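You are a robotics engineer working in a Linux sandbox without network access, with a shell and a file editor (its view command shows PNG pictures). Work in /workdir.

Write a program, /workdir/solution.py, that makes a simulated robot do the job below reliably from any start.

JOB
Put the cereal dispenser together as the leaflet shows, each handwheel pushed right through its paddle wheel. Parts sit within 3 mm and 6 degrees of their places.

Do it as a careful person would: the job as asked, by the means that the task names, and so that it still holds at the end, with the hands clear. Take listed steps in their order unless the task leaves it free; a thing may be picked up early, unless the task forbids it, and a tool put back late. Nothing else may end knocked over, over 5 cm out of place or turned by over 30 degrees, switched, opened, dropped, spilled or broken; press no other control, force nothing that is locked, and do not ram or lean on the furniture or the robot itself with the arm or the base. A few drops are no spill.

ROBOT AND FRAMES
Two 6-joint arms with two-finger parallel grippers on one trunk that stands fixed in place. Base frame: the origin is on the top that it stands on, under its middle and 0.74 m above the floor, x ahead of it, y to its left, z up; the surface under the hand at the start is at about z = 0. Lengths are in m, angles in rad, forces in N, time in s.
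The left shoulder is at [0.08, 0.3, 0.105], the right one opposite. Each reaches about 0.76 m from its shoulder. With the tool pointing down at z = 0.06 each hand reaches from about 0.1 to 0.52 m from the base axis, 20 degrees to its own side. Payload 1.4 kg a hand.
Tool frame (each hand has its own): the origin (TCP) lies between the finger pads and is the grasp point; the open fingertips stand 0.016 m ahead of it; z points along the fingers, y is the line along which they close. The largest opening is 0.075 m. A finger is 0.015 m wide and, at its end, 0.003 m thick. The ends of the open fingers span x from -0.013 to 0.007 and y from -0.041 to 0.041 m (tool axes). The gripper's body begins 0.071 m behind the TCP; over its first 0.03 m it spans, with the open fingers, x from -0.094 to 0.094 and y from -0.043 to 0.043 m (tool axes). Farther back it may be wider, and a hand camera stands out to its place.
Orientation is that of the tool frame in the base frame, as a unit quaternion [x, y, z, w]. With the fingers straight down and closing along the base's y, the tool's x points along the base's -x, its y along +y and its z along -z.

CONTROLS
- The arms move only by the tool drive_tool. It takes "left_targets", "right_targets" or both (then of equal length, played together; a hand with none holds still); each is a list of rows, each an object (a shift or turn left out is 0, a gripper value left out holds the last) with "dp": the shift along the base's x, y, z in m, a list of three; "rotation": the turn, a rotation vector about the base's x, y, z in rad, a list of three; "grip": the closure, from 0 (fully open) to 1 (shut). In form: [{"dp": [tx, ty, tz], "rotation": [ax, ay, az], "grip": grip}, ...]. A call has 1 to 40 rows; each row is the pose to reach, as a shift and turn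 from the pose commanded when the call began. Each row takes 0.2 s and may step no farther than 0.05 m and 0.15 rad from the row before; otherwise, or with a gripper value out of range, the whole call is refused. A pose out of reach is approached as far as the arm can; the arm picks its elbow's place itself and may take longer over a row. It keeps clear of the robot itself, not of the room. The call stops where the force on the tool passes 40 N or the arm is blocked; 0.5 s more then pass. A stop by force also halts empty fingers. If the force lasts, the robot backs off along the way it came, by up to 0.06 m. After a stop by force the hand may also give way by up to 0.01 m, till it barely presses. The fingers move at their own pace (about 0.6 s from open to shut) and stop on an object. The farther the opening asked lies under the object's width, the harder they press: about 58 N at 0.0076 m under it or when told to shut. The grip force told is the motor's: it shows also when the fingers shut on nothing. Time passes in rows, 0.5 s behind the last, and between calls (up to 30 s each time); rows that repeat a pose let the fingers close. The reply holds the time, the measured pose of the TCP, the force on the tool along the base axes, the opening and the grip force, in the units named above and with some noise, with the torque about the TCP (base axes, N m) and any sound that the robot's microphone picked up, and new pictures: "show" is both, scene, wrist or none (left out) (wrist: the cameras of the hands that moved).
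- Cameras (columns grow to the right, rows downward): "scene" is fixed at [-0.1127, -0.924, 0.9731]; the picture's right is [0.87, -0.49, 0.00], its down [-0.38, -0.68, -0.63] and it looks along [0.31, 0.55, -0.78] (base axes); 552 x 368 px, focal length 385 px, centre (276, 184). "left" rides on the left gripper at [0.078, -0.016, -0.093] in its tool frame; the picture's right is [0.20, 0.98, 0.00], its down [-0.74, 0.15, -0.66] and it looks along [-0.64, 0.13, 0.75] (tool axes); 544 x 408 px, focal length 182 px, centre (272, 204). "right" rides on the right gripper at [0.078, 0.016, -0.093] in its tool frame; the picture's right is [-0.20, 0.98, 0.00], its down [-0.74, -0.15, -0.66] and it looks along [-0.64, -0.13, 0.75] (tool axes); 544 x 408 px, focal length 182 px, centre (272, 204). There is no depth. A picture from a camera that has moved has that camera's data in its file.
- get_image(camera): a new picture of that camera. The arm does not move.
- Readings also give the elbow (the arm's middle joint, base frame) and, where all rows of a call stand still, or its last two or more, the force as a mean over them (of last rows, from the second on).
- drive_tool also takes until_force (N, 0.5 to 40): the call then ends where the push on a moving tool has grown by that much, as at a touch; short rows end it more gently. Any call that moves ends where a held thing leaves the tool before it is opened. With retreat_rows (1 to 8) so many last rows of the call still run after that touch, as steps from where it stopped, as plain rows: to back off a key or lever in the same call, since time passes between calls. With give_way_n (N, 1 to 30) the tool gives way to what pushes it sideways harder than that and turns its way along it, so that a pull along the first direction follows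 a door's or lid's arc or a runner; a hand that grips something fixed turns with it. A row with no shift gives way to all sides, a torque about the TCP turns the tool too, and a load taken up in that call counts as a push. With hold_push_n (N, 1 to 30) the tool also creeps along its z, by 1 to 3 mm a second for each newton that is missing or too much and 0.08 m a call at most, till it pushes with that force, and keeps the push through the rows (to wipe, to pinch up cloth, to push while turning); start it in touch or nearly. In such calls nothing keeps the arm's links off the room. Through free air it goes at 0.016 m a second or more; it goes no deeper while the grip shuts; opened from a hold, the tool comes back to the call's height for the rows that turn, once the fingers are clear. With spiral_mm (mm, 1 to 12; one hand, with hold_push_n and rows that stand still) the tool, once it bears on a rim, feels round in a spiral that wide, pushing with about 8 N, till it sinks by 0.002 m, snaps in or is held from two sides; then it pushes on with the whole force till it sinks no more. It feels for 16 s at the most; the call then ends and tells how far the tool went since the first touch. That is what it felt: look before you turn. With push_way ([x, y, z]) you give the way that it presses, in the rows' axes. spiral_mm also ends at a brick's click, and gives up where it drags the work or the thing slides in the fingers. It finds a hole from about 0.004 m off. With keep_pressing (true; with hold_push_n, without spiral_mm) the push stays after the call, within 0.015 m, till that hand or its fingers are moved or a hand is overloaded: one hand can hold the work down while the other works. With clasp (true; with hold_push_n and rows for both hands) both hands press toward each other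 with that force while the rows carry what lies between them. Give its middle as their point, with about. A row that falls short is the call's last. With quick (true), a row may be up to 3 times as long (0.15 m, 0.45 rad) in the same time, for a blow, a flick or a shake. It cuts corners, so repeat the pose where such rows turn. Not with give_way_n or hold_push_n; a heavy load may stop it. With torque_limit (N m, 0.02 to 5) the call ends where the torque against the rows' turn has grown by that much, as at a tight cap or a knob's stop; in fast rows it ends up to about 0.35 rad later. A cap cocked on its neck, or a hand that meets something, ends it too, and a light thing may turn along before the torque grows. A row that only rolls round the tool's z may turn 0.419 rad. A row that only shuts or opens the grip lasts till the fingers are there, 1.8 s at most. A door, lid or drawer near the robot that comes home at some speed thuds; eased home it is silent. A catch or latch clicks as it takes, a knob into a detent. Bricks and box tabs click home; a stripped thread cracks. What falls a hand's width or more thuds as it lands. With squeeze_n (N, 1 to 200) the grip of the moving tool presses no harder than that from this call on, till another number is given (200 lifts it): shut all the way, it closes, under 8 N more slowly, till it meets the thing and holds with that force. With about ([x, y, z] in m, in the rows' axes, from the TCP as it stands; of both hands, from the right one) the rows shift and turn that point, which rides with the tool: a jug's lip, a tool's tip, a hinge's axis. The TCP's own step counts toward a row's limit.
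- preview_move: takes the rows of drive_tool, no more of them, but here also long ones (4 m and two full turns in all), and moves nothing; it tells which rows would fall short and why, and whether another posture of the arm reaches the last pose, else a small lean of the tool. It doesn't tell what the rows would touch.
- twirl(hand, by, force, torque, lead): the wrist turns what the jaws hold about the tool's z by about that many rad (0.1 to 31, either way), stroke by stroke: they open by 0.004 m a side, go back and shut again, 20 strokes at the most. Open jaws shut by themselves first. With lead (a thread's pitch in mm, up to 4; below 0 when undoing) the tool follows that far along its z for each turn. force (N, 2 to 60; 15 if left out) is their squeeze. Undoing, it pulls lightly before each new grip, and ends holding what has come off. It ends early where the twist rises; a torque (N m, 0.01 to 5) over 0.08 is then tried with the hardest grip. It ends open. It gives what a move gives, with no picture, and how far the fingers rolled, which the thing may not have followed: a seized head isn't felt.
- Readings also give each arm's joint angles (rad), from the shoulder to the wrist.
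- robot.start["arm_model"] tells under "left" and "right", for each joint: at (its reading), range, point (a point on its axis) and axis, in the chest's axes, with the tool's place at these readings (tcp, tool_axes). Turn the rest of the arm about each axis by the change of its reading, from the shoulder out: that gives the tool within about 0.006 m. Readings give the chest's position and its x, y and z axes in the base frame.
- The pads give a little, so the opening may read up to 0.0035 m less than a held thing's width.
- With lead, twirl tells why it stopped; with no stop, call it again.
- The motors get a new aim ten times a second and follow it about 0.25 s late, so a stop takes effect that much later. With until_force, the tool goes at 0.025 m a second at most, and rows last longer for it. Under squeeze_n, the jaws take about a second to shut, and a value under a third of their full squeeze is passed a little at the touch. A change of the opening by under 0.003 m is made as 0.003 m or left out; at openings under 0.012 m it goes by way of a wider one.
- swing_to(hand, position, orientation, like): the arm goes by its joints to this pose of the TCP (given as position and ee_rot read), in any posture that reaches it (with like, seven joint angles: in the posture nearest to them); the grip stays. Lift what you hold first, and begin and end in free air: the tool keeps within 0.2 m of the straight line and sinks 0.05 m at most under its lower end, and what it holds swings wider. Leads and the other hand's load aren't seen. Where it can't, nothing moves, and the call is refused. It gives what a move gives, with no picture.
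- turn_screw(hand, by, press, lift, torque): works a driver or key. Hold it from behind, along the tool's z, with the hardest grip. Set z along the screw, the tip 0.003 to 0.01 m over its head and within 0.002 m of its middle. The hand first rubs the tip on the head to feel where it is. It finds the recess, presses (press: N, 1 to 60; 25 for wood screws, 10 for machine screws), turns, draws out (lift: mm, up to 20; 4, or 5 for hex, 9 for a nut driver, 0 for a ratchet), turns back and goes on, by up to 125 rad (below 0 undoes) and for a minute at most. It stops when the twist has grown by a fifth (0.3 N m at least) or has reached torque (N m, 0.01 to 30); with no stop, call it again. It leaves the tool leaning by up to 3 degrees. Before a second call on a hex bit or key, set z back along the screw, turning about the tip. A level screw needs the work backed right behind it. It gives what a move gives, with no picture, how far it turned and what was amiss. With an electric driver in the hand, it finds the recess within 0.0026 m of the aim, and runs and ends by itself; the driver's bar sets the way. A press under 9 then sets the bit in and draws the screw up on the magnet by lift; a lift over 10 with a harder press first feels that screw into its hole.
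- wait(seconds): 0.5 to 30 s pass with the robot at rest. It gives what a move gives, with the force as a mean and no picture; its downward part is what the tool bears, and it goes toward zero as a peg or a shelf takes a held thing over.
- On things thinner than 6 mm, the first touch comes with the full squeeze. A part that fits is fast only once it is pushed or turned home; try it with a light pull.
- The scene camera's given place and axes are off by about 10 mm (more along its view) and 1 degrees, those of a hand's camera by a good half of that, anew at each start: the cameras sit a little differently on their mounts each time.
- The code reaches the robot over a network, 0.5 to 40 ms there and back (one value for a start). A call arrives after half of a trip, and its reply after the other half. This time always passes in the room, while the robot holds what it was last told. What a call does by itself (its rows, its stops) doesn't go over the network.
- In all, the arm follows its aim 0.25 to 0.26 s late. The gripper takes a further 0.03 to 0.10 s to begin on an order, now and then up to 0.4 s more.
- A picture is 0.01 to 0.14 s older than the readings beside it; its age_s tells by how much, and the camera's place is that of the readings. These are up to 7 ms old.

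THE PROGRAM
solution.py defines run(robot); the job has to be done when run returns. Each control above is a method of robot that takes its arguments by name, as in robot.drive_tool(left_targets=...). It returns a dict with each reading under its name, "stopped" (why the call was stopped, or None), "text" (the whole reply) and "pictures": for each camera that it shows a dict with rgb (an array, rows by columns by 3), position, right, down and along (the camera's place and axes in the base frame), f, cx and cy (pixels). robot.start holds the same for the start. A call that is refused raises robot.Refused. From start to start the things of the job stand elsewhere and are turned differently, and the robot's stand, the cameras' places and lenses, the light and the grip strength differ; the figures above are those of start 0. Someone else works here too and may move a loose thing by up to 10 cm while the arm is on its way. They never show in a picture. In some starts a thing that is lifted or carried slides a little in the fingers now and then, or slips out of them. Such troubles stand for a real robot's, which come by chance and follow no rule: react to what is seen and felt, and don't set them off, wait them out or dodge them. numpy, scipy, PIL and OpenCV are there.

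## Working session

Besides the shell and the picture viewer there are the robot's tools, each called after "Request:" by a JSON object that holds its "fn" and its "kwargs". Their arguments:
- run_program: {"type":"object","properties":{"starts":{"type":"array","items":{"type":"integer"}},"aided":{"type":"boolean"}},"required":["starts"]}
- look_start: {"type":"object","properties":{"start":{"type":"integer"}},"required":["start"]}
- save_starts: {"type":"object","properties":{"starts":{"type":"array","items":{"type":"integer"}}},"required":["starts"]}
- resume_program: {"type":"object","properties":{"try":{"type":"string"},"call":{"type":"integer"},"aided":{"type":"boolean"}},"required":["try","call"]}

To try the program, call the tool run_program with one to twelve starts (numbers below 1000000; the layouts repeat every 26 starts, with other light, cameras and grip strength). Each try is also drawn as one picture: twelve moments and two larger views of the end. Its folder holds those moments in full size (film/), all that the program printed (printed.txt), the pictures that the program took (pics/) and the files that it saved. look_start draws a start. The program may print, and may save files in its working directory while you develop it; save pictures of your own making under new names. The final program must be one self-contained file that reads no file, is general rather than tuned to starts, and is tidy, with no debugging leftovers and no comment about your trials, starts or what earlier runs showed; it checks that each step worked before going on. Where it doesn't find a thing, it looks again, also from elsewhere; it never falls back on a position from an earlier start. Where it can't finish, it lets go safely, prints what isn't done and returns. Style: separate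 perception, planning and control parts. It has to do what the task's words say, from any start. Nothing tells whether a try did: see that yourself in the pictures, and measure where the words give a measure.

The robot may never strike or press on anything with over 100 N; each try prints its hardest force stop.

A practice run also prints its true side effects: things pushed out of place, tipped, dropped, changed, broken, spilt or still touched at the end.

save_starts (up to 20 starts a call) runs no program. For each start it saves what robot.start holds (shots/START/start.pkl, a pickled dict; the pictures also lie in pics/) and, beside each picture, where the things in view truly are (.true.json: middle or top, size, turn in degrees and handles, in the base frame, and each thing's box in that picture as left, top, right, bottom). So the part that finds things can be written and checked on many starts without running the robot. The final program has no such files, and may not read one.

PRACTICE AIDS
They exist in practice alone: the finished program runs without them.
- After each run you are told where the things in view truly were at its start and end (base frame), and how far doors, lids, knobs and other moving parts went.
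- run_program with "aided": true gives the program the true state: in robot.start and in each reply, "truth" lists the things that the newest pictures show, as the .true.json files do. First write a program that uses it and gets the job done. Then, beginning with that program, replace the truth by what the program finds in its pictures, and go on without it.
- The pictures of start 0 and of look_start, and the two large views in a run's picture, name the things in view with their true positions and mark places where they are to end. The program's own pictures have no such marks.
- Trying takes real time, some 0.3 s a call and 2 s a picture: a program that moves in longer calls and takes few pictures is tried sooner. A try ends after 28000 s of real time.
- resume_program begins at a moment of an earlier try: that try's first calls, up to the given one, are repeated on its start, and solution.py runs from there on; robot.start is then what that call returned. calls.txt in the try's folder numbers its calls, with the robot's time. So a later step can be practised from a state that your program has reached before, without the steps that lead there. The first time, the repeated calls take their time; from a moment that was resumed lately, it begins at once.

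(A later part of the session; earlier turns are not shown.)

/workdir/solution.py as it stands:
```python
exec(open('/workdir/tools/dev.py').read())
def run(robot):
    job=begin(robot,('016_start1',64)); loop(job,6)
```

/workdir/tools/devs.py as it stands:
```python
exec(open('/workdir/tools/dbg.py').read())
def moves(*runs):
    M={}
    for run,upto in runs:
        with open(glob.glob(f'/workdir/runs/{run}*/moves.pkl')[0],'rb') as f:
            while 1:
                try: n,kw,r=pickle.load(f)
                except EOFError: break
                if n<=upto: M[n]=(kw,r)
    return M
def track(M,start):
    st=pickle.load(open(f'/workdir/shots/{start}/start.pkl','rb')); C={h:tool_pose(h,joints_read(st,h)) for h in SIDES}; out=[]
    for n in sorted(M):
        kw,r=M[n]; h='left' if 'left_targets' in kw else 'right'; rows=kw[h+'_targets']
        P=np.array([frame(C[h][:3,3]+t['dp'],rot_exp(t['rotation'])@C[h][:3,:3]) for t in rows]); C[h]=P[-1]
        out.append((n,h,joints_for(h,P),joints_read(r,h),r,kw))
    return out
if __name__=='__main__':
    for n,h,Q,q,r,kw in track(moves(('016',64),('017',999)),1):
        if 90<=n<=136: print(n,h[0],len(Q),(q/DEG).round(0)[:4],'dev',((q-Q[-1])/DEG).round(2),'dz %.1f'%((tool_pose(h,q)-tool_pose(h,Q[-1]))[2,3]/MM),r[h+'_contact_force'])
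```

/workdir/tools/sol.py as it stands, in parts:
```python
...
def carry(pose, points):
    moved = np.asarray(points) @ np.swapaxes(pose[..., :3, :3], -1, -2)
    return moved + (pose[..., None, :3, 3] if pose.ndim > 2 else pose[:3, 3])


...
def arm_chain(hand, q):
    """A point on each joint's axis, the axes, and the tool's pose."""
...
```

```bash
cd /workdir && export OMP_NUM_THREADS=1 OPENBLAS_NUM_THREADS=1 && ls runs/009* runs/010* runs/011_start2 | grep -v "^$" | head -40 | paste -sd' '; cat > /tmp/h.py <<'E'
exec(open('/workdir/tools/devs.py').read().split("if __name__")[0])
D=[]
for runs in ((('016',64),('017',999)),(('014',999),),(('015',999),)):
    prev={}
    for n,h,Q,q,r,kw in track(moves(*runs),1):
        if len(Q)>6 and np.abs(Q[-1]-Q[-2]).max()<.2*DEG or len(Q)>6 and np.abs(Q[-1]-Q[-2]).max()<.4*DEG:
            v=Q[-1]-Q[-4]; pts,ax,T=arm_chain(h,q); o=np.cross(ax[1],UP); g=carry(T,[[-.04,0,-.1]])[0]
            D.append((h,np.sign(v)*(np.abs(v)>1.2*DEG),(q-Q[-1])/DEG,[(p-pts[1])@o for p in (pts[2],pts[3],g)]))
for j in (0,1,2,3,4,5):
  for h in SIDES:
    R=[(d[1][j],d[2][j],*d[3]) for d in D if d[0]==h and d[1][j]]
    x=lambda r:{1:.25*r[2]+.35*r[3]+.4*r[4],2:.4*r[3]+.6*r[4]-r[2],3:r[4]-r[3]}.get(j,r[4])
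    print(j,h[0],' '.join('%.2f:%+.1f'%(x(r),r[1]) for r in sorted(R,key=x)))
E
python3 /tmp/h.py
```

```text
runs/009_start17: film film.png pics printed.txt solution.py runs/010_start17: calls.txt film film.png pics printed.txt solution.py runs/011_start2: calls.txt film film.png pics printed.txt pulse.pkl solution.py
0 r 0.13:+0.8 0.14:+0.6 0.14:+0.3 0.14:+0.3 0.14:+0.4 0.14:-1.2 0.14:+0.3 0.14:+0.5 0.15:+0.9 0.15:+0.3 0.15:+0.3 0.15:+0.4 0.15:-0.3 0.15:-0.9 0.15:-0.7 0.17:+0.1 0.17:-0.3 0.19:-0.2 0.22:+0.0 0.26:-0.5 0.26:+0.2 0.29:-0.4 0.37:-0.8
0 l 0.14:+0.3 0.15:-0.7 0.15:+0.7 0.15:+0.5 0.15:+0.3 0.15:+0.4 0.15:-0.7 0.15:-0.7 0.15:+0.8 0.16:+1.1 0.16:+0.8 0.25:-0.5 0.25:-0.3
1 r 0.06:+0.6 0.07:-0.4 0.08:+0.8 0.09:+0.3 0.10:+0.6 0.10:+0.9 0.12:-0.6 0.13:+1.0 0.13:-0.3 0.17:-0.7 0.18:-1.0 0.19:-0.8 0.20:-0.8 0.20:-0.7 0.27:-1.4 0.27:-1.1 0.27:-0.7 0.29:-1.0
1 l 0.06:+0.9 0.07:+1.0 0.07:+1.1 0.19:+0.7 0.19:-0.9 0.19:+0.8 0.19:+1.0 0.31:-1.5
2 r 0.25:-1.0 0.25:-0.9 0.25:-0.8 0.26:+1.7 0.26:-0.9 0.26:+1.4 0.26:+1.6 0.26:-1.0 0.26:-0.9 0.27:-1.2 0.27:+0.7 0.27:+1.0 0.28:+0.6 0.30:-1.2 0.30:-0.9
2 l 0.22:-0.9 0.25:-1.0 0.25:-1.2 0.25:+1.7 0.25:-1.4 0.26:-1.2 0.26:-1.5 0.26:-0.7 0.26:-0.5 0.26:-0.5 0.27:+0.2
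3 r 0.00:-1.2 0.00:-0.5 0.01:+1.2 0.01:+1.0 0.01:+0.8 0.02:+1.4 0.03:+1.4 0.03:+1.5 0.03:-1.4 0.04:+1.1 0.04:+1.4 0.05:+1.3 0.05:-0.9 0.08:+1.4 0.08:+1.9 0.10:+1.4
3 l -0.02:+0.3 -0.00:+0.9 0.05:+1.1 0.05:+0.9 0.05:+0.8 0.06:+1.2 0.07:+0.7
4 r 0.13:-0.6 0.14:+0.6 0.17:+0.8 0.17:+0.7 0.17:+1.3 0.18:-0.9 0.19:-0.8 0.19:-1.0 0.19:-1.0 0.22:-1.1 0.23:+1.3 0.26:-1.0 0.26:+1.3 0.26:-1.1 0.27:-1.2 0.29:-0.9 0.36:+0.8 0.37:-1.3
4 l 0.41:-1.2
5 r 0.13:-0.6 0.14:-0.9 0.14:+0.2 0.15:-1.1 0.15:-1.3 0.15:-1.4 0.17:-0.3 0.17:-0.6 0.19:-0.7 0.22:-1.6 0.23:-0.6 0.26:-1.3 0.26:+0.7 0.27:+0.4 0.29:-1.1 0.34:+1.3 0.34:+1.1 0.36:-0.8 0.37:-1.1
5 l 0.14:+0.9 0.25:+1.1 0.25:+0.9 0.41:+0.9
```

```bash
cd /workdir; ls; wc -l src/*; cat src/a_math.py src/c_arm.py
```

```text
old
pics
runs
shots
solution.py
src
start0
tools
view
   125 src/a_math.py
    99 src/b_shape.py
   100 src/c_arm.py
   182 src/d_parts.py
   284 src/e_fit.py
   192 src/f_world.py
   251 src/g_sight.py
   157 src/j_room.py
   296 src/k_plan.py
   105 src/m_control.py
   193 src/p_job.py
  1984 total
"""Assembles the cereal dispenser in the leaflet's order."""
import cv2
import numpy as np
from scipy.sparse import csr_matrix
from scipy.sparse.csgraph import dijkstra
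from scipy.spatial.transform import Rotation

# ======================================================================================
# Geometry (poses are 4 x 4 matrices; most functions also take stacks of them)
# ======================================================================================

MM = 0.001
DEG = np.pi / 180
UP = np.array([0.0, 0.0, 1.0])


def rot_about(axis, angle):
    i, j = (axis + 1) % 3, (axis + 2) % 3
    out = np.zeros(np.shape(angle) + (3, 3))
    out[..., axis, axis] = 1
    out[..., i, i] = out[..., j, j] = np.cos(angle)
    out[..., j, i] = np.sin(angle)
    out[..., i, j] = -out[..., j, i]
    return out


def rot_x(angle):
    return rot_about(0, angle)


def rot_y(angle):
    return rot_about(1, angle)


def rot_z(angle):
    return rot_about(2, angle)


def rot_exp(vector):
    return cv2.Rodrigues(np.asarray(vector, float))[0]


def rot_log(matrix):
    return Rotation.from_matrix(matrix).as_rotvec()


def frame(position=(0, 0, 0), rotation=np.eye(3)):
    pose = np.zeros(np.broadcast_shapes(np.shape(position)[:-1], np.shape(rotation)[:-2]) + (4, 4))
    pose[..., :3, :3], pose[..., :3, 3], pose[..., 3, 3] = rotation, position, 1
    return pose


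def at(x=0.0, y=0.0, z=0.0, rotation=np.eye(3)):
    """A pose from millimetres."""
    return frame(np.array([x, y, z]) * MM, rotation)


def turned(rotation):
    return frame(rotation=rotation)


def inverse(pose):
    back = np.swapaxes(pose[..., :3, :3], -1, -2)
    return frame(-(back @ pose[..., :3, 3:])[..., 0], back)


def carry(pose, points):
    moved = np.asarray(points) @ np.swapaxes(pose[..., :3, :3], -1, -2)
    return moved + (pose[..., None, :3, 3] if pose.ndim > 2 else pose[:3, 3])


def nudged(pose, twist):
    """The pose shifted and turned in its own axes."""
    return pose @ frame(twist[:3], rot_exp(twist[3:]))


def offset(start, end):
    """The twist, in the axes of start, that takes start to end."""
    step = inverse(start) @ end
    return np.concatenate([step[..., :3, 3], rot_log(step[..., :3, :3])], -1)


def shifted(pose, shift):
    return frame(pose[..., :3, 3] + shift, pose[..., :3, :3])


def blend(start, end, share):
    return nudged(start, share * offset(start, end))


def skew(v):
    return np.array([[0, -v[2], v[1]], [v[2], 0, -v[0]], [-v[1], v[0], 0]])


def adjoint(pose):
    """Maps a twist in the pose's own axes to the same motion in its parent's axes."""
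    out = np.zeros((6, 6))
    out[:3, :3] = out[3:, 3:] = pose[:3, :3]
    out[:3, 3:] = skew(pose[:3, 3]) @ pose[:3, :3]
    return out


def spread(shift, turn):
    """Standard deviations of a twist from millimetres and degrees, each one number or three."""
    return np.r_[np.broadcast_to(shift, 3) * MM, np.broadcast_to(turn, 3) * DEG]


def norm(v):
    return np.linalg.norm(v, axis=-1)


def unit(v):
    return v / np.maximum(norm(v), 1e-12)[..., None]


def ramp(values, low, high):
    return np.clip((values - low) / (high - low), 0, 1)


def apart(a, b):
    return norm(a[..., :3, 3] - b[..., :3, 3])


def angle_between(a, b):
    return np.arccos(np.clip((np.sum(a[..., :3, :3] * b[..., :3, :3], (-1, -2)) - 1) / 2, -1, 1))


# ======================================================================================
# The arms' geometry
# ======================================================================================

SIDES = {"right": 1, "left": -1}
LOWER = np.array([-2.583, -1.535, 0.035, -1.535, 0.035, -2.059])
UPPER = np.array([3.019, 2.059, 3.054, 1.535, 3.106, 2.059])
UPPER_ARM, FOREARM, WRIST_DROP = 0.264, np.array([0.245, 0.0, 0.06]), 0.074
WRIST_TO_TOOL = np.array([-0.044, 0.0, -0.1662])
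FINGERS_DOWN = np.diag([-1.0, 1.0, -1.0])
WIDEST = 0.075

FINGER_BALLS = np.array([  # x, distance outside the pad, z, radius
    (3.5, 1.5, 13.5, 2.5), (-3, 1.5, 13.5, 2.5), (-9, 2, 8, 3), (3, 2.5, 3, 3.5), (-16, 3, -2, 4),
    (1, 4.5, -12, 5.5), (-25, 4.5, -12, 5.5), (-2, 8, -29, 9), (-21, 8, -29, 9), (-40, 8, -31, 9),
    (-6, 12, -54, 13), (-32, 12, -54, 13), (-58, 12, -56, 13), (-82, 12, -67, 13)]) * MM
BODY_BALLS = np.array(  # x, y toward the camera's side, z, radius
    [(x, y, -84, 16) for x in (-8, -44, -80) for y in (-33, 0, 33)]
    + [(-44, 0, -115, 33), (-44, 0, -145, 33), (5, 5, -121, 11), (32, 9, -116, 11), (58, 13, -110, 11),
       (87, 17, -103, 22)]) * MM
LINK_RADII = np.array([38, 36, 36, 44, 36, 34, 34, 34, 38, 40, 36]) * MM
FINGER_COUNT = 2 * len(FINGER_BALLS)


def arm_root(hand):
    return np.array([0.06, -0.3 * SIDES[hand], 0.105])


def arm_chain(hand, q):
    """A point on each joint's axis, the axes, and the tool's pose."""
    s, q = SIDES[hand], np.moveaxis(q, -1, 0)
    turn = rot_z(s * q[0])
    shoulder = arm_root(hand) + 0.02 * turn[..., 0]
    elbow = shoulder + UPPER_ARM * (turn @ rot_y(q[1]))[..., 2]
    wrist = elbow + turn @ rot_y(q[1] + q[2] - np.pi / 2) @ FOREARM
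    pitched = turn @ rot_y(q[1] + q[2] + q[3] - np.pi)
    knuckle = wrist - WRIST_DROP * pitched[..., 2]
    rolled = pitched @ rot_x(-s * (q[4] - np.pi / 2)) @ rot_z(-s * q[5])
    points = np.stack([shoulder - 0.02 * turn[..., 0], shoulder, elbow, wrist, knuckle, knuckle], -2)
    axes = np.stack([s * turn[..., 2]] + 3 * [turn[..., 1]] + [-s * pitched[..., 0], -s * rolled[..., 2]], -2)
    return points, axes, frame(knuckle + rolled @ WRIST_TO_TOOL, rolled @ FINGERS_DOWN)


def tool_pose(hand, q):
    return arm_chain(hand, q)[2]


def jacobian(hand, q, pose):
    """The twist of a pose that rides on the tool, in its own axes, for a turn of each joint."""
    points, axes, _ = arm_chain(hand, q)
    return np.r_[(np.cross(axes, pose[:3, 3] - points) @ pose[:3, :3]).T, (axes @ pose[:3, :3]).T]


def joints_for(hand, pose):
    """Joint angles for a tool pose, with the elbow up; the elbow is straight beyond the arm's length."""
    s, rolled = SIDES[hand], pose[..., :3, :3] @ FINGERS_DOWN
    x, y, z = np.moveaxis(pose[..., :3, 3] - rolled @ WRIST_TO_TOOL - arm_root(hand), -1, 0)
    heading = np.arctan2(y, x)
    local = rot_z(-heading) @ rolled
    lean = np.arcsin(np.clip(-local[..., 1, 2], -1, 1))
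    pitch, roll = np.arctan2(local[..., 0, 2], local[..., 2, 2]), np.arctan2(local[..., 1, 0], local[..., 1, 1])
    out, up = np.hypot(x, y) - 0.02 + WRIST_DROP * np.sin(pitch), z + WRIST_DROP * np.cos(pitch)
    forearm = norm(FOREARM)
    cosine = np.clip((out ** 2 + up ** 2 - UPPER_ARM ** 2 - forearm ** 2) / (2 * UPPER_ARM * forearm), -1, 1)
    bend = np.arccos(cosine)
    shoulder = np.arctan2(out, up) - np.arctan2(forearm * np.sin(bend), UPPER_ARM + forearm * cosine)
    elbow = bend + np.arctan2(FOREARM[2], FOREARM[0])
    return np.stack([s * heading, shoulder, elbow, pitch + np.pi - shoulder - elbow, np.pi / 2 - s * lean, -s * roll], -1)


def joint_room(q):
    """How far the joints are from their stops, the elbow from being straight and the wrist from locking."""
    stops = np.minimum(q - LOWER, UPPER - q).min(-1)
    return np.minimum(stops, np.minimum(q[..., 2] - 0.5, 1.2 - np.abs(q[..., 4] - np.pi / 2)) / 2)


def gripper_balls(hand, opening):
    """Balls (x, y, z, radius) that fill the fingers, then the gripper's body and camera."""
    finger = FINGER_BALLS + [0, opening / 2, 0, 0]
    return np.concatenate([finger, finger * [1, -1, 1, 1], BODY_BALLS * [1, SIDES[hand], 1, 1]])


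def link_centres(points, axes):
    """Centres of the balls that fill the upper arm, the forearm and the wrist."""
    shoulder, elbow, wrist, knuckle = (points[..., k, :] for k in (1, 2, 3, 4))
    across = unit(np.cross(wrist - elbow, axes[..., 2, :]))
    crook = elbow + 0.23 * (wrist - elbow) + 0.055 * across
    ahead = np.cross(axes[..., 3, :], unit(wrist - knuckle))
    centres = [shoulder + share * (elbow - shoulder) for share in (0.3, 0.53, 0.76, 1.0)]
    centres += [crook + share * (wrist - crook) for share in (0.0, 0.25, 0.5, 0.75, 1.0)]
    return np.stack(centres + [knuckle, knuckle + 0.06 * ahead], -2)


def arm_balls(hand, q, opening):
    points, axes, tool = arm_chain(hand, q)
    gripper = gripper_balls(hand, opening)
    centres = np.concatenate([carry(tool, gripper[:, :3]), link_centres(points, axes)], -2)
    return centres, np.r_[gripper[:, 3], LINK_RADII]
```

```bash
cd /workdir; cat src/m_control.py; cat tools/dev.py
```

```text
# ======================================================================================
# Control: moving an arm and its fingers
# ======================================================================================

DEAD_BAND = np.array([0.4, 0.85, 1.1, 1.25, 0.95, 0.85]) * DEG
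TREMOR = np.array([0.6, 1.0, -1.1, 1.25, 0.95, 0.85]) * DEG
ROW_SHIFT, ROW_TURN, MOST_ROWS = 0.048, 0.145, 40


class Trouble(Exception):
    """Something is not as planned."""


def trembling(rows, tail):
    """Adds the small to and fro that frees the joints from their friction, dying away over the tail."""
    sizes = np.r_[np.full(len(rows), 1.7), np.linspace(2.0, 1.1, tail), 0]
    rows = np.concatenate([rows, np.repeat(rows[-1:], tail + 1, 0)])
    return rows + (sizes * (-1) ** np.arange(len(rows)))[:, None] * TREMOR


def paced(q, durations):
    """Resamples postures so that each step lasts one row; the durations of the given steps are in rows."""
    clock = np.r_[0, np.cumsum(durations + 1e-9)]
    ticks = np.linspace(0, clock[-1], int(np.ceil(clock[-1])) + 1)[1:]
    return np.stack([np.interp(ticks, clock, joint) for joint in q.T], 1)


class Arm:
    """Drives one arm to true poses. Its aim is the posture last commanded, as the motors read it."""

    def __init__(self, robot, world, hand):
        self.robot, self.world, self.hand, self.tool = robot, world, hand, world.tools[hand]
        self.aim, self.reply = self.tool.q.copy(), robot.start

    def send(self, rows, grip=None, **options):
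        base, poses = tool_pose(self.hand, self.aim), tool_pose(self.hand, rows)
        targets = [{"dp": (pose[:3, 3] - base[:3, 3]).tolist(), "rotation": rot_log(pose[:3, :3] @ base[:3, :3].T).tolist()}
                   for pose in poses]
        if grip is not None:
            targets[0]["grip"] = float(np.clip(1 - grip / WIDEST, 0, 1))
        self.reply = self.robot.drive_tool(**{self.hand + "_targets": targets}, **options)
        self.world.note(self.reply)
        self.aim = self.tool.q.copy() if self.reply["stopped"] else rows[-1].copy()
        if self.reply["stopped"]:
            raise Trouble(f"the {self.hand} arm stopped: {self.reply['stopped']}")

    def drive(self, rows, grip=None):
        """Runs through postures, as the motors read them, with more rows where a step is too long."""
        steps = []
        for a, b in zip([self.aim, *rows], rows):
            poses = tool_pose(self.hand, np.array([a, b]))
            count = int(max(apart(*poses) / ROW_SHIFT, angle_between(*poses) / ROW_TURN)) + 1
            steps += list(np.linspace(a, b, count + 1)[1:])
        for chunk in np.array_split(np.array(steps), (len(steps) - 1) // MOST_ROWS + 1):
            self.send(chunk, grip)

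    def relearn_aim(self, share):
        """In free air and after a tremor, the arm rests where it is aimed."""
        self.aim += share * (self.tool.q - self.aim)

    def travel(self, path, body, grip=None, settle=False):
        """Follows true postures, slower where little room is left and toward the ends."""
        q = np.concatenate([between(a, b, 0.006)[:-1] for a, b in zip(path, path[1:])] + [path[-1:]])
        poses = tool_pose(self.hand, q)
        turns_by = angle_between(poses[1:], poses[:-1])
        strides = np.maximum(apart(poses[1:], poses[:-1]), 0.2 * turns_by)
        gone = np.cumsum(strides)
        speeds = np.minimum(np.clip(0.8 * body.clearance(q[1:]), 0.011, 0.04), 0.01 + 0.6 * np.minimum(gone, gone[-1] - gone))
        rows = paced(q, np.maximum(strides / speeds, np.maximum(turns_by, np.abs(np.diff(q, axis=0)).max(1)) / 0.125))
        lead = 0.8 * DEAD_BAND * np.tanh(np.diff(rows, axis=0, prepend=q[:1]) / 0.006)
        rows = rows - self.tool.misreading()
        self.drive(np.concatenate([rows + lead, trembling(rows[-1:], 7) if settle else rows[-1:] + lead[-1:]]), grip)
        self.aim = np.clip(self.aim, self.tool.q - 3 * DEAD_BAND, self.tool.q + 3 * DEAD_BAND)
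        if settle:
            self.relearn_aim(0.7)

    def glide(self, targets, step=4 * MM, tail=8, free=True):
        """Moves the tool straight through true poses, freed from friction."""
        poses = [self.tool.pose()]
        for target in targets:
            start = poses[-1]
            count = int(max(apart(start, target), 0.12 * angle_between(start, target)) / step) + 1
            poses += [blend(start, target, share) for share in np.linspace(0, 1, count + 1)[1:]]
        rows = joints_for(self.hand, np.array(poses[1:])) - self.tool.misreading()
        lead = 0.3 * DEAD_BAND * np.tanh(np.diff(rows, axis=0, prepend=self.tool.q[None]) / 0.006)
        lead[-1] = 0
        self.drive(trembling(rows + lead, tail))
        if free:
            self.relearn_aim(0.6)

    def circle(self, target, along, radius):
        """Leads the tool once round a true pose, across the way along which it presses."""
        across = np.linalg.svd(along[None])[2][1:]
        angles = np.linspace(0, 2.5 * np.pi, 11)
        radii = radius * np.r_[0.6, np.ones(9), 0.5]
        shifts = radii[:, None] * np.c_[np.cos(angles), np.sin(angles)] @ across
        self.drive(trembling(joints_for(self.hand, shifted(target, np.r_[shifts, [0 * along]])) - self.tool.misreading(), 2))

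    def relax(self):
        self.drive(self.tool.q[None])

    def grip(self, opening, squeeze=200):
        self.send(self.aim[None], opening, squeeze_n=squeeze)
"""Dev harness: exec'd by solution.py. Logs calls, pictures and checkpoints."""
import os
os.environ['OMP_NUM_THREADS']='1'; os.environ['OPENBLAS_NUM_THREADS']='1'
import sys,pickle,time,json,io,types,copy
sys.path.insert(0,'/workdir/tools')
exec(open('/workdir/tools/dbg.py').read())
import sol
class Rec:
    def __init__(s,robot,n=0): s.r=robot; s.n=n; s.start=robot.start; s.Refused=robot.Refused; s.truth={}; s.t=0; s.last=None
    def __getattr__(s,k):
        if k.startswith('__'): raise AttributeError(k)
        f=getattr(s.r,k)
        def g(**kw):
            r=f(**kw); s.n+=1; s.t=r.get('t',s.t); s.last=r
            if r.get('truth') and r.get('pictures'): s.T=r['truth']
            if k=='drive_tool':
                with open('moves.pkl','ab') as o: pickle.dump((s.n,kw,{a:b for a,b in r.items() if a not in('pictures','truth')}),o)
                if r['stopped'] or 'short' in r['text'] or 'sound' in r['text'].lower(): log('  TEXT',r['stopped'],[l for l in r['text'].split('\n') if not l.startswith(('left_','right_','chest','t:','truth','left joints','right joints'))][:3])
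            return r
        return g
REC=None
Part.sightings=Part.credit=Part.holes_seen=0
def log(*a):
    with open('log.txt','a') as o: print('%3d %5.0f'%(REC.n,REC.t),*a,file=o)
class P(pickle.Pickler):
    def persistent_id(s,o):
        if isinstance(o,Rec): return 'robot'
        if isinstance(o,Kind): return 'kind:'+KN[id(o)]
KN={}
KINDS={}
def kinds():
    if not KINDS:
        KINDS.update({'stand':stand_kind(),'tray':tray_kind(),'bridge':bridge_kind(),'chute':chute_kind(),'paddle wheel':paddle_kind(),'hopper':hopper_kind()})
        for c in('orange','green'): KINDS[c+' handwheel']=handwheel_kind(c); KINDS[c+' lid']=lid_kind(c)
    return KINDS
class U(pickle.Unpickler):
    def persistent_load(s,p): return REC if p=='robot' else kinds()[p[5:]]
def dumps(o,world):
    KN.update({id(p.kind):p.name for p in world.parts}); b=io.BytesIO(); P(b).dump(o); return b.getvalue()
def loads(b): return U(io.BytesIO(b)).load()
def checkpoint(job,tag=''):
    job.arms and [setattr(a,'reply',{k:v for k,v in a.reply.items() if k not in('pictures',)}) for a in job.arms.values()]
    v=job.eyes.views; job.eyes.views={}
    open('cp_%d.pkl'%REC.n,'wb').write(dumps(job,job.world)); log('CHECKPOINT',tag); job.eyes.views=v
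def short(p): return ''.join(w[:2] for w in p.name.split())
def truth(p,W):
    T=getattr(REC,'T',None)
    if not T: return ''
    REC.truth.update({t['name']:t for t in T if 'stand' in t['name']}); st=REC.truth.get('dispenser stand'); c=[t for t in T if TN.get(t['name'])==p.name]
    if not c or not st: return ''
    S=frame((*st['centre'][:2],0),rot_z(st['yaw']*DEG)); m=carry(inverse(W.named('stand')[0].pose()),p.middle())
    t=min(c,key=lambda t:norm(carry(inverse(S),np.array(t['centre']))-m))
    return 'T %s yaw %d tilt %d z %s stand %s %d'%((carry(inverse(S),np.array(t['centre']))/MM).round(1),t['yaw']-st['yaw'],t['tilt'],t['foot_top_z'],st['centre'][:2],st['yaw'])
def loop(job,n):
    for k in range(n):
        checkpoint(job)
        if not job.planner.open_seats(): break
        t=time.time(); m=next(job.planner.moves()); log('plan %.1fs'%(time.time()-t))
        try: job.carry_out(m)
        except Trouble as t: log('TROUBLE',t,truth(m.part,job.world)); break
    checkpoint(job)
def hook():
    study=Eyes.study
    def study2(self,camera,picture,watched=()):
        T=getattr(REC,'T',None) if REC.n else REC.start.get('truth')
        with open('look_%d_%s.pkl'%(REC.n,camera),'wb') as o: o.write(dumps((self.world,camera,picture,list(watched),T),self.world))
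        t=time.time(); tried={}; fol=Sight.follow
        def fol2(s,part,w):
            f=fol(s,part,w); tried[part]=f; return f
        Sight.follow=fol2
        try: s=study(self,camera,picture,watched)
        finally: Sight.follow=fol
        out=''
        for p in self.world.parts:
            f=s.fits.get(p) or tried.get(p)
            if f is not None and (p in watched or f is not tried.get(p) or (p not in s.fits and p.misses)):
                out+=' %s%s %.2f/%d'%('!' if p not in s.fits else '+' if f is not tried.get(p) else '',short(p),f.support,f.size)
                if T and p in watched[:2] and p.known: out+=str(terr(p,T)).replace(' ','_').replace('__','_').replace('__','_') if 0 else ''
        log(' look',camera,'%.1fs'%(time.time()-t),out)
        return s
    Eyes.study=study2
    glide=Arm.glide
    def glide2(self,targets,*a,**k):
        glide(self,targets,*a,**k); e=offset(targets[-1],self.tool.pose()); R=targets[-1][:3,:3]
        log('  glide err',R@e[:3]/MM,R@e[3:]/DEG,'F',self.reply[self.hand+'_contact_force'])
    Arm.glide=glide2
    grip=Arm.grip
    def grip2(self,*a,**k):
        grip(self,*a,**k); log('  grip',a,self.tool.opening,self.reply[self.hand+'_grip_force'])
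    Arm.grip=grip2
    mis=Seat.misfit
    def mis2(self,gap):
        r=mis(self,gap); e=offset(self.pose_at(gap),self.part.pose()); log('   misfit@%.0f %.1f %.1f'%(gap/MM,r[0]/MM,r[1]/MM),(e/spread(1,1)).round(1)); return r
    Seat.misfit=mis2
    ci=Arm.circle
    def ci2(self,t,a,r):
        ci(self,t,a,r); log('  circle',r,'F',self.reply[self.hand+'_contact_force'])
    Arm.circle=ci2
    co=Job.carry_out
    def co2(self,m):
        log('MOVE',m.part.name,m.take.hand,'%.1f'%m.cost,'seat' if m.seat else m.put.place.pose[:2,3],joints_for(m.take.hand,m.take.tool).round(2)/DEG//1,joints_for(m.put.hand,m.put.tool).round(2)/DEG//1)
        co(self,m); p=m.part
        log('  DONE',p.name,(offset(m.seat.local,p.local)/spread(1,1)).round(1) if m.seat and p.parent else '',truth(p,self.world))
    Job.carry_out=co2
def begin(robot,resume=None):
    """Returns (job or None)."""
    global REC
    hook()
    if resume:
        run_,n=resume; REC=Rec(robot,n); job=loads(open('/workdir/runs/%s/cp_%d.pkl'%(run_,n),'rb').read())
        job.eyes.views={}
        if job.planner:
            old=job.planner.seats; new=leaflet_seats(job.world)
            for a,b in zip(old,new): a.__dict__.update({k:v for k,v in b.__dict__.items() if k not in("part","support")})
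        return job
    REC=Rec(robot); return None
```

```bash
cd /workdir; cat src/p_job.py
```

```text
# ======================================================================================
# The job: looking round, moving one part after the other, and checking each
# ======================================================================================

PRESS = 2.5 * MM
SURVEY = {"left": (-55, -10), "right": (65, 25, -25, -70)}


class Job:
    def __init__(self, robot):
        self.world = World(robot.start)
        self.eyes = Eyes(robot, self.world)
        self.arms = {hand: Arm(robot, self.world, hand) for hand in SIDES}
        self.planner = None
        for camera in ("scene", "left", "right"):
            self.eyes.study(camera, robot.start["pictures"][camera])

    def body(self, arm, opening=0.0):
        """The arm, with what it holds, in the room as it is now."""
        idle = self.world.tools[other(arm.hand)]
        room = Room(self.world.layout(), self.world.rests + arm_boxes(idle.hand, idle.joints()))
        load = [carry(part.local, part.kind.skin) for part in self.world.known() if part.parent is arm.tool]
        return Body(arm.hand, room, max(opening, arm.tool.opening), *load)

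    def route(self, arm, goal, body):
        path = Route(body, arm.tool.joints(), goal).find()
        if path is None:
            raise Trouble(f"the {arm.hand} arm finds no clear way")
        return path

    def go(self, arm, goal, grip=None, settle=False):
        body = self.body(arm, grip or 0.0)
        arm.travel(self.route(arm, goal, body), body, grip, settle)

    def park(self, arm):
        if np.abs(arm.tool.joints() - PARKED[arm.hand]).max() > 8 * DEG:
            self.go(arm, PARKED[arm.hand])

    def rise(self, arm):
        """Takes a hand straight up from where it starts, over everything that stands on the table."""
        start = arm.tool.pose()
        outward = unit((start[:3, 3] - arm_root(arm.hand)) * [1, 1, 0])
        pitched = rot_exp(np.cross(outward, UP) * 22 * DEG) @ start[:3, :3]
        poses = np.array([start, shifted(start, 0.015 * UP), frame(start[:3, 3] + 0.1 * UP - 0.04 * outward, pitched)])
        arm.travel(joints_for(arm.hand, poses), self.body(arm))

    def survey(self):
        for arm in self.arms.values():
            self.rise(arm)
        for hand, azimuths in SURVEY.items():
            arm = self.arms[hand]
            for k, azimuth in enumerate(azimuths):
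                self.go(arm, posture(hand, azimuth * DEG, np.array(0.17), np.array(0.205), 20 * DEG), WIDEST * (1 - k % 2 * 0.6))
                self.eyes.look(hand)
            self.park(arm)
        self.eyes.look("scene")
        self.world.rests = [(part.pose() @ at(0, 28, -7), (16, 7, 10)) for part in self.world.known() if "handwheel" in part.name]

    def confirm(self, arm, part, expected):
        """Makes sure that a part still lies where the plan has it."""
        sight = self.eyes.look(arm.hand, [part])
        if part.misses or not part.known:
            raise Trouble(f"the {part.name} is not where it was")
        part.relabel(part.pose(), expected)
        if apart(part.pose(), expected) > 0.012 or angle_between(part.pose(), expected) > 10 * DEG:
            raise Trouble(f"the {part.name} has moved")
        return part in sight.fits

    def approach(self, arm, part, hold):
        """Brings the open hand over a part, with a look from a safe distance on the way."""
        relative = inverse(hold.place.pose) @ hold.tool
        hover = lambda: shifted(part.pose() @ relative, hold.back)
        body = self.body(arm, hold.grasp.opening)
        path = self.route(arm, joints_for(arm.hand, hover()), body)
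        path = np.concatenate([between(a, b, 0.01)[:-1] for a, b in zip(path, path[1:])] + [path[-1:]])
        far = np.flatnonzero(apart(tool_pose(arm.hand, path), hover()) > 0.07)
        if len(far) and far[-1] > 0:
            arm.travel(path[:far[-1] + 1], body, hold.grasp.opening)
            self.confirm(arm, part, hold.place.pose)
        self.go(arm, joints_for(arm.hand, hover()), hold.grasp.opening, settle=True)
        for _ in range(3):
            if not self.confirm(arm, part, hold.place.pose):
                raise Trouble(f"the {part.name} does not show from above")
            if apart(arm.tool.pose(), hover()) < 6 * MM:
                break
            arm.glide([hover()])
        return hover(), part.pose() @ relative

    def take(self, arm, part, hold):
        hover, target = self.approach(arm, part, hold)
        arm.glide([hover, target], step=5 * MM)
        if apart(arm.tool.pose(), target) > 1.5 * MM:
            arm.glide([target])
        arm.grip(0.0, part.kind.squeeze)
        if abs(arm.tool.opening + 1.5 * MM - hold.grasp.width) > 4 * MM:
            raise Trouble(f"the fingers did not close on the {part.name} as they should")
        variants = part.kind.symmetries @ hold.grasp.pose
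        actual = inverse(part.pose()) @ arm.tool.pose()
        nominal = variants[np.argmin(angle_between(variants, actual) + 10 * apart(variants, actual))]
        grasp = nudged(nominal, offset(nominal, actual) * [1, 0, 1, 0, 1, 0])
        part.put(arm.tool, inverse(grasp), spread((2, 0.7, 2), (1.5, 3, 1.5)))

    def lift(self, arm, part, way):
        start = arm.tool.pose()
        arm.glide([shifted(start, way)], step=6 * MM, tail=2, free=False)
        self.watch_held(arm, part)

    def watch_held(self, arm, part, supports=()):
        part.loosen(spread((0.5, 0.2, 0.5), (0.3, 0.6, 0.3)))
        if part not in self.eyes.look(arm.hand, [part, *supports]).fits:
            raise Trouble(f"the {part.name} does not show in the fingers")

    def align(self, arm, part, seat):
        """Brings a held part right in front of its seat, looking and correcting in turn."""
        ready = seat.depth + 3 * MM
        for _ in range(4):
            for _ in range(3):
                arm.glide([seat.pose_at(ready) @ inverse(part.local)])
                if seat.misfit(ready)[0] < 0.8 * MM:
                    break
            self.watch_held(arm, part, seat.place().supports)
            if seat.misfit(ready)[0] < 1.0 * MM:
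                break

    def press(self, arm, part, seat, gap, slack):
        """Moves a held part on till that gap is left, feeling round where it bears on a rim. Tells if it got there."""
        target = lambda: seat.pose_at(gap - PRESS * (gap == 0)) @ inverse(part.local)
        arm.glide([target()], step=2 * MM, tail=5, free=False)
        for radius in (2 * MM, 3.5 * MM, 5 * MM) if seat.firm else ():
            if seat.misfit(gap)[1] < 0.8 * slack:
                break
            arm.circle(target(), seat.direction(), radius)
        self.watch_held(arm, part, seat.place().supports)
        return seat.misfit(gap)[1] < slack

    def vantage(self, arm, part, seat):
        """A tool pose near the front of a seat from which its supports show past the held part."""
        front, body = seat.pose_at(norm(seat.way)) @ inverse(part.local), self.body(arm)
        poses = shifted(front, np.mgrid[-0.06:0.07:0.03, -0.06:0.07:0.03, 0.02:0.06:0.03].reshape(3, -1).T)
        q = joints_for(arm.hand, poses)
        poses = poses[(joint_room(q) > 0.1) & (body.clearance(q) > 0.02)]
        merits = [min(self.eyes.would_show(arm.hand, pose, seat.place().supports), 200) - 1500 * apart(pose, front) for pose in poses]
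        return poses[np.argmax(merits)] if len(poses) else front

    def insert(self, arm, part, seat):
        self.go(arm, joints_for(arm.hand, self.vantage(arm, part, seat)))
        self.watch_held(arm, part, seat.place().supports)
        self.go(arm, joints_for(arm.hand, seat.pose_at(norm(seat.way)) @ inverse(part.local)), settle=True)
        for _ in range(3):
            self.align(arm, part, seat)
            if all(self.press(arm, part, seat, *stage) for stage in seat.stages()):
                return
        raise Trouble(f"the {part.name} does not go in")

    def set_down(self, arm, part, place):
        tool = lambda shift: shifted(place.pose, shift) @ inverse(part.local)
        self.go(arm, joints_for(arm.hand, tool(place.way)))
        self.watch_held(arm, part)
        arm.glide([tool(place.way / 3), tool(-1.5 * MM * UP)], tail=4, free=False)

    def release(self, arm, part, hold, seat):
        arm.relax()
        arm.grip(hold.grasp.release())
        if seat:
            part.put(seat.support.part, seat.local, seat.play)
        else:
            lies = np.array(part.kind.lies)
            part.lay(level(part.pose(), part.kind), 5, 4)
        arm.glide([shifted(arm.tool.pose(), hold.back)], step=6 * MM, tail=2, free=False)
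        self.eyes.look(arm.hand, [part])

    def carry_out(self, move):
        arm, part = self.arms[move.take.hand], move.part
        self.park(self.arms[other(arm.hand)])
        self.take(arm, part, move.take)
        self.lift(arm, part, move.take.place.way)
        part.relabel(move.put.tool @ part.local, move.put.place.pose)
        if move.seat:
            self.insert(arm, part, move.seat)
        else:
            self.set_down(arm, part, move.put.place)
        self.release(arm, part, move.put, move.seat)


def level(pose, kind):
    """The resting pose nearest to a pose."""
    lies = np.concatenate([lie @ kind.symmetries for lie in kind.lies])
    lie = lies[np.argmax(lies[:, 2, :3] @ pose[2, :3])]
    turn = pose[:3, :3] @ lie[:3, :3].T
    flat = rot_z(np.arctan2(turn[1, 0] - turn[0, 1], turn[0, 0] + turn[1, 1]))
    return frame(np.r_[pose[:2, 3], lie[2, 3]], flat @ lie[:3, :3])
```

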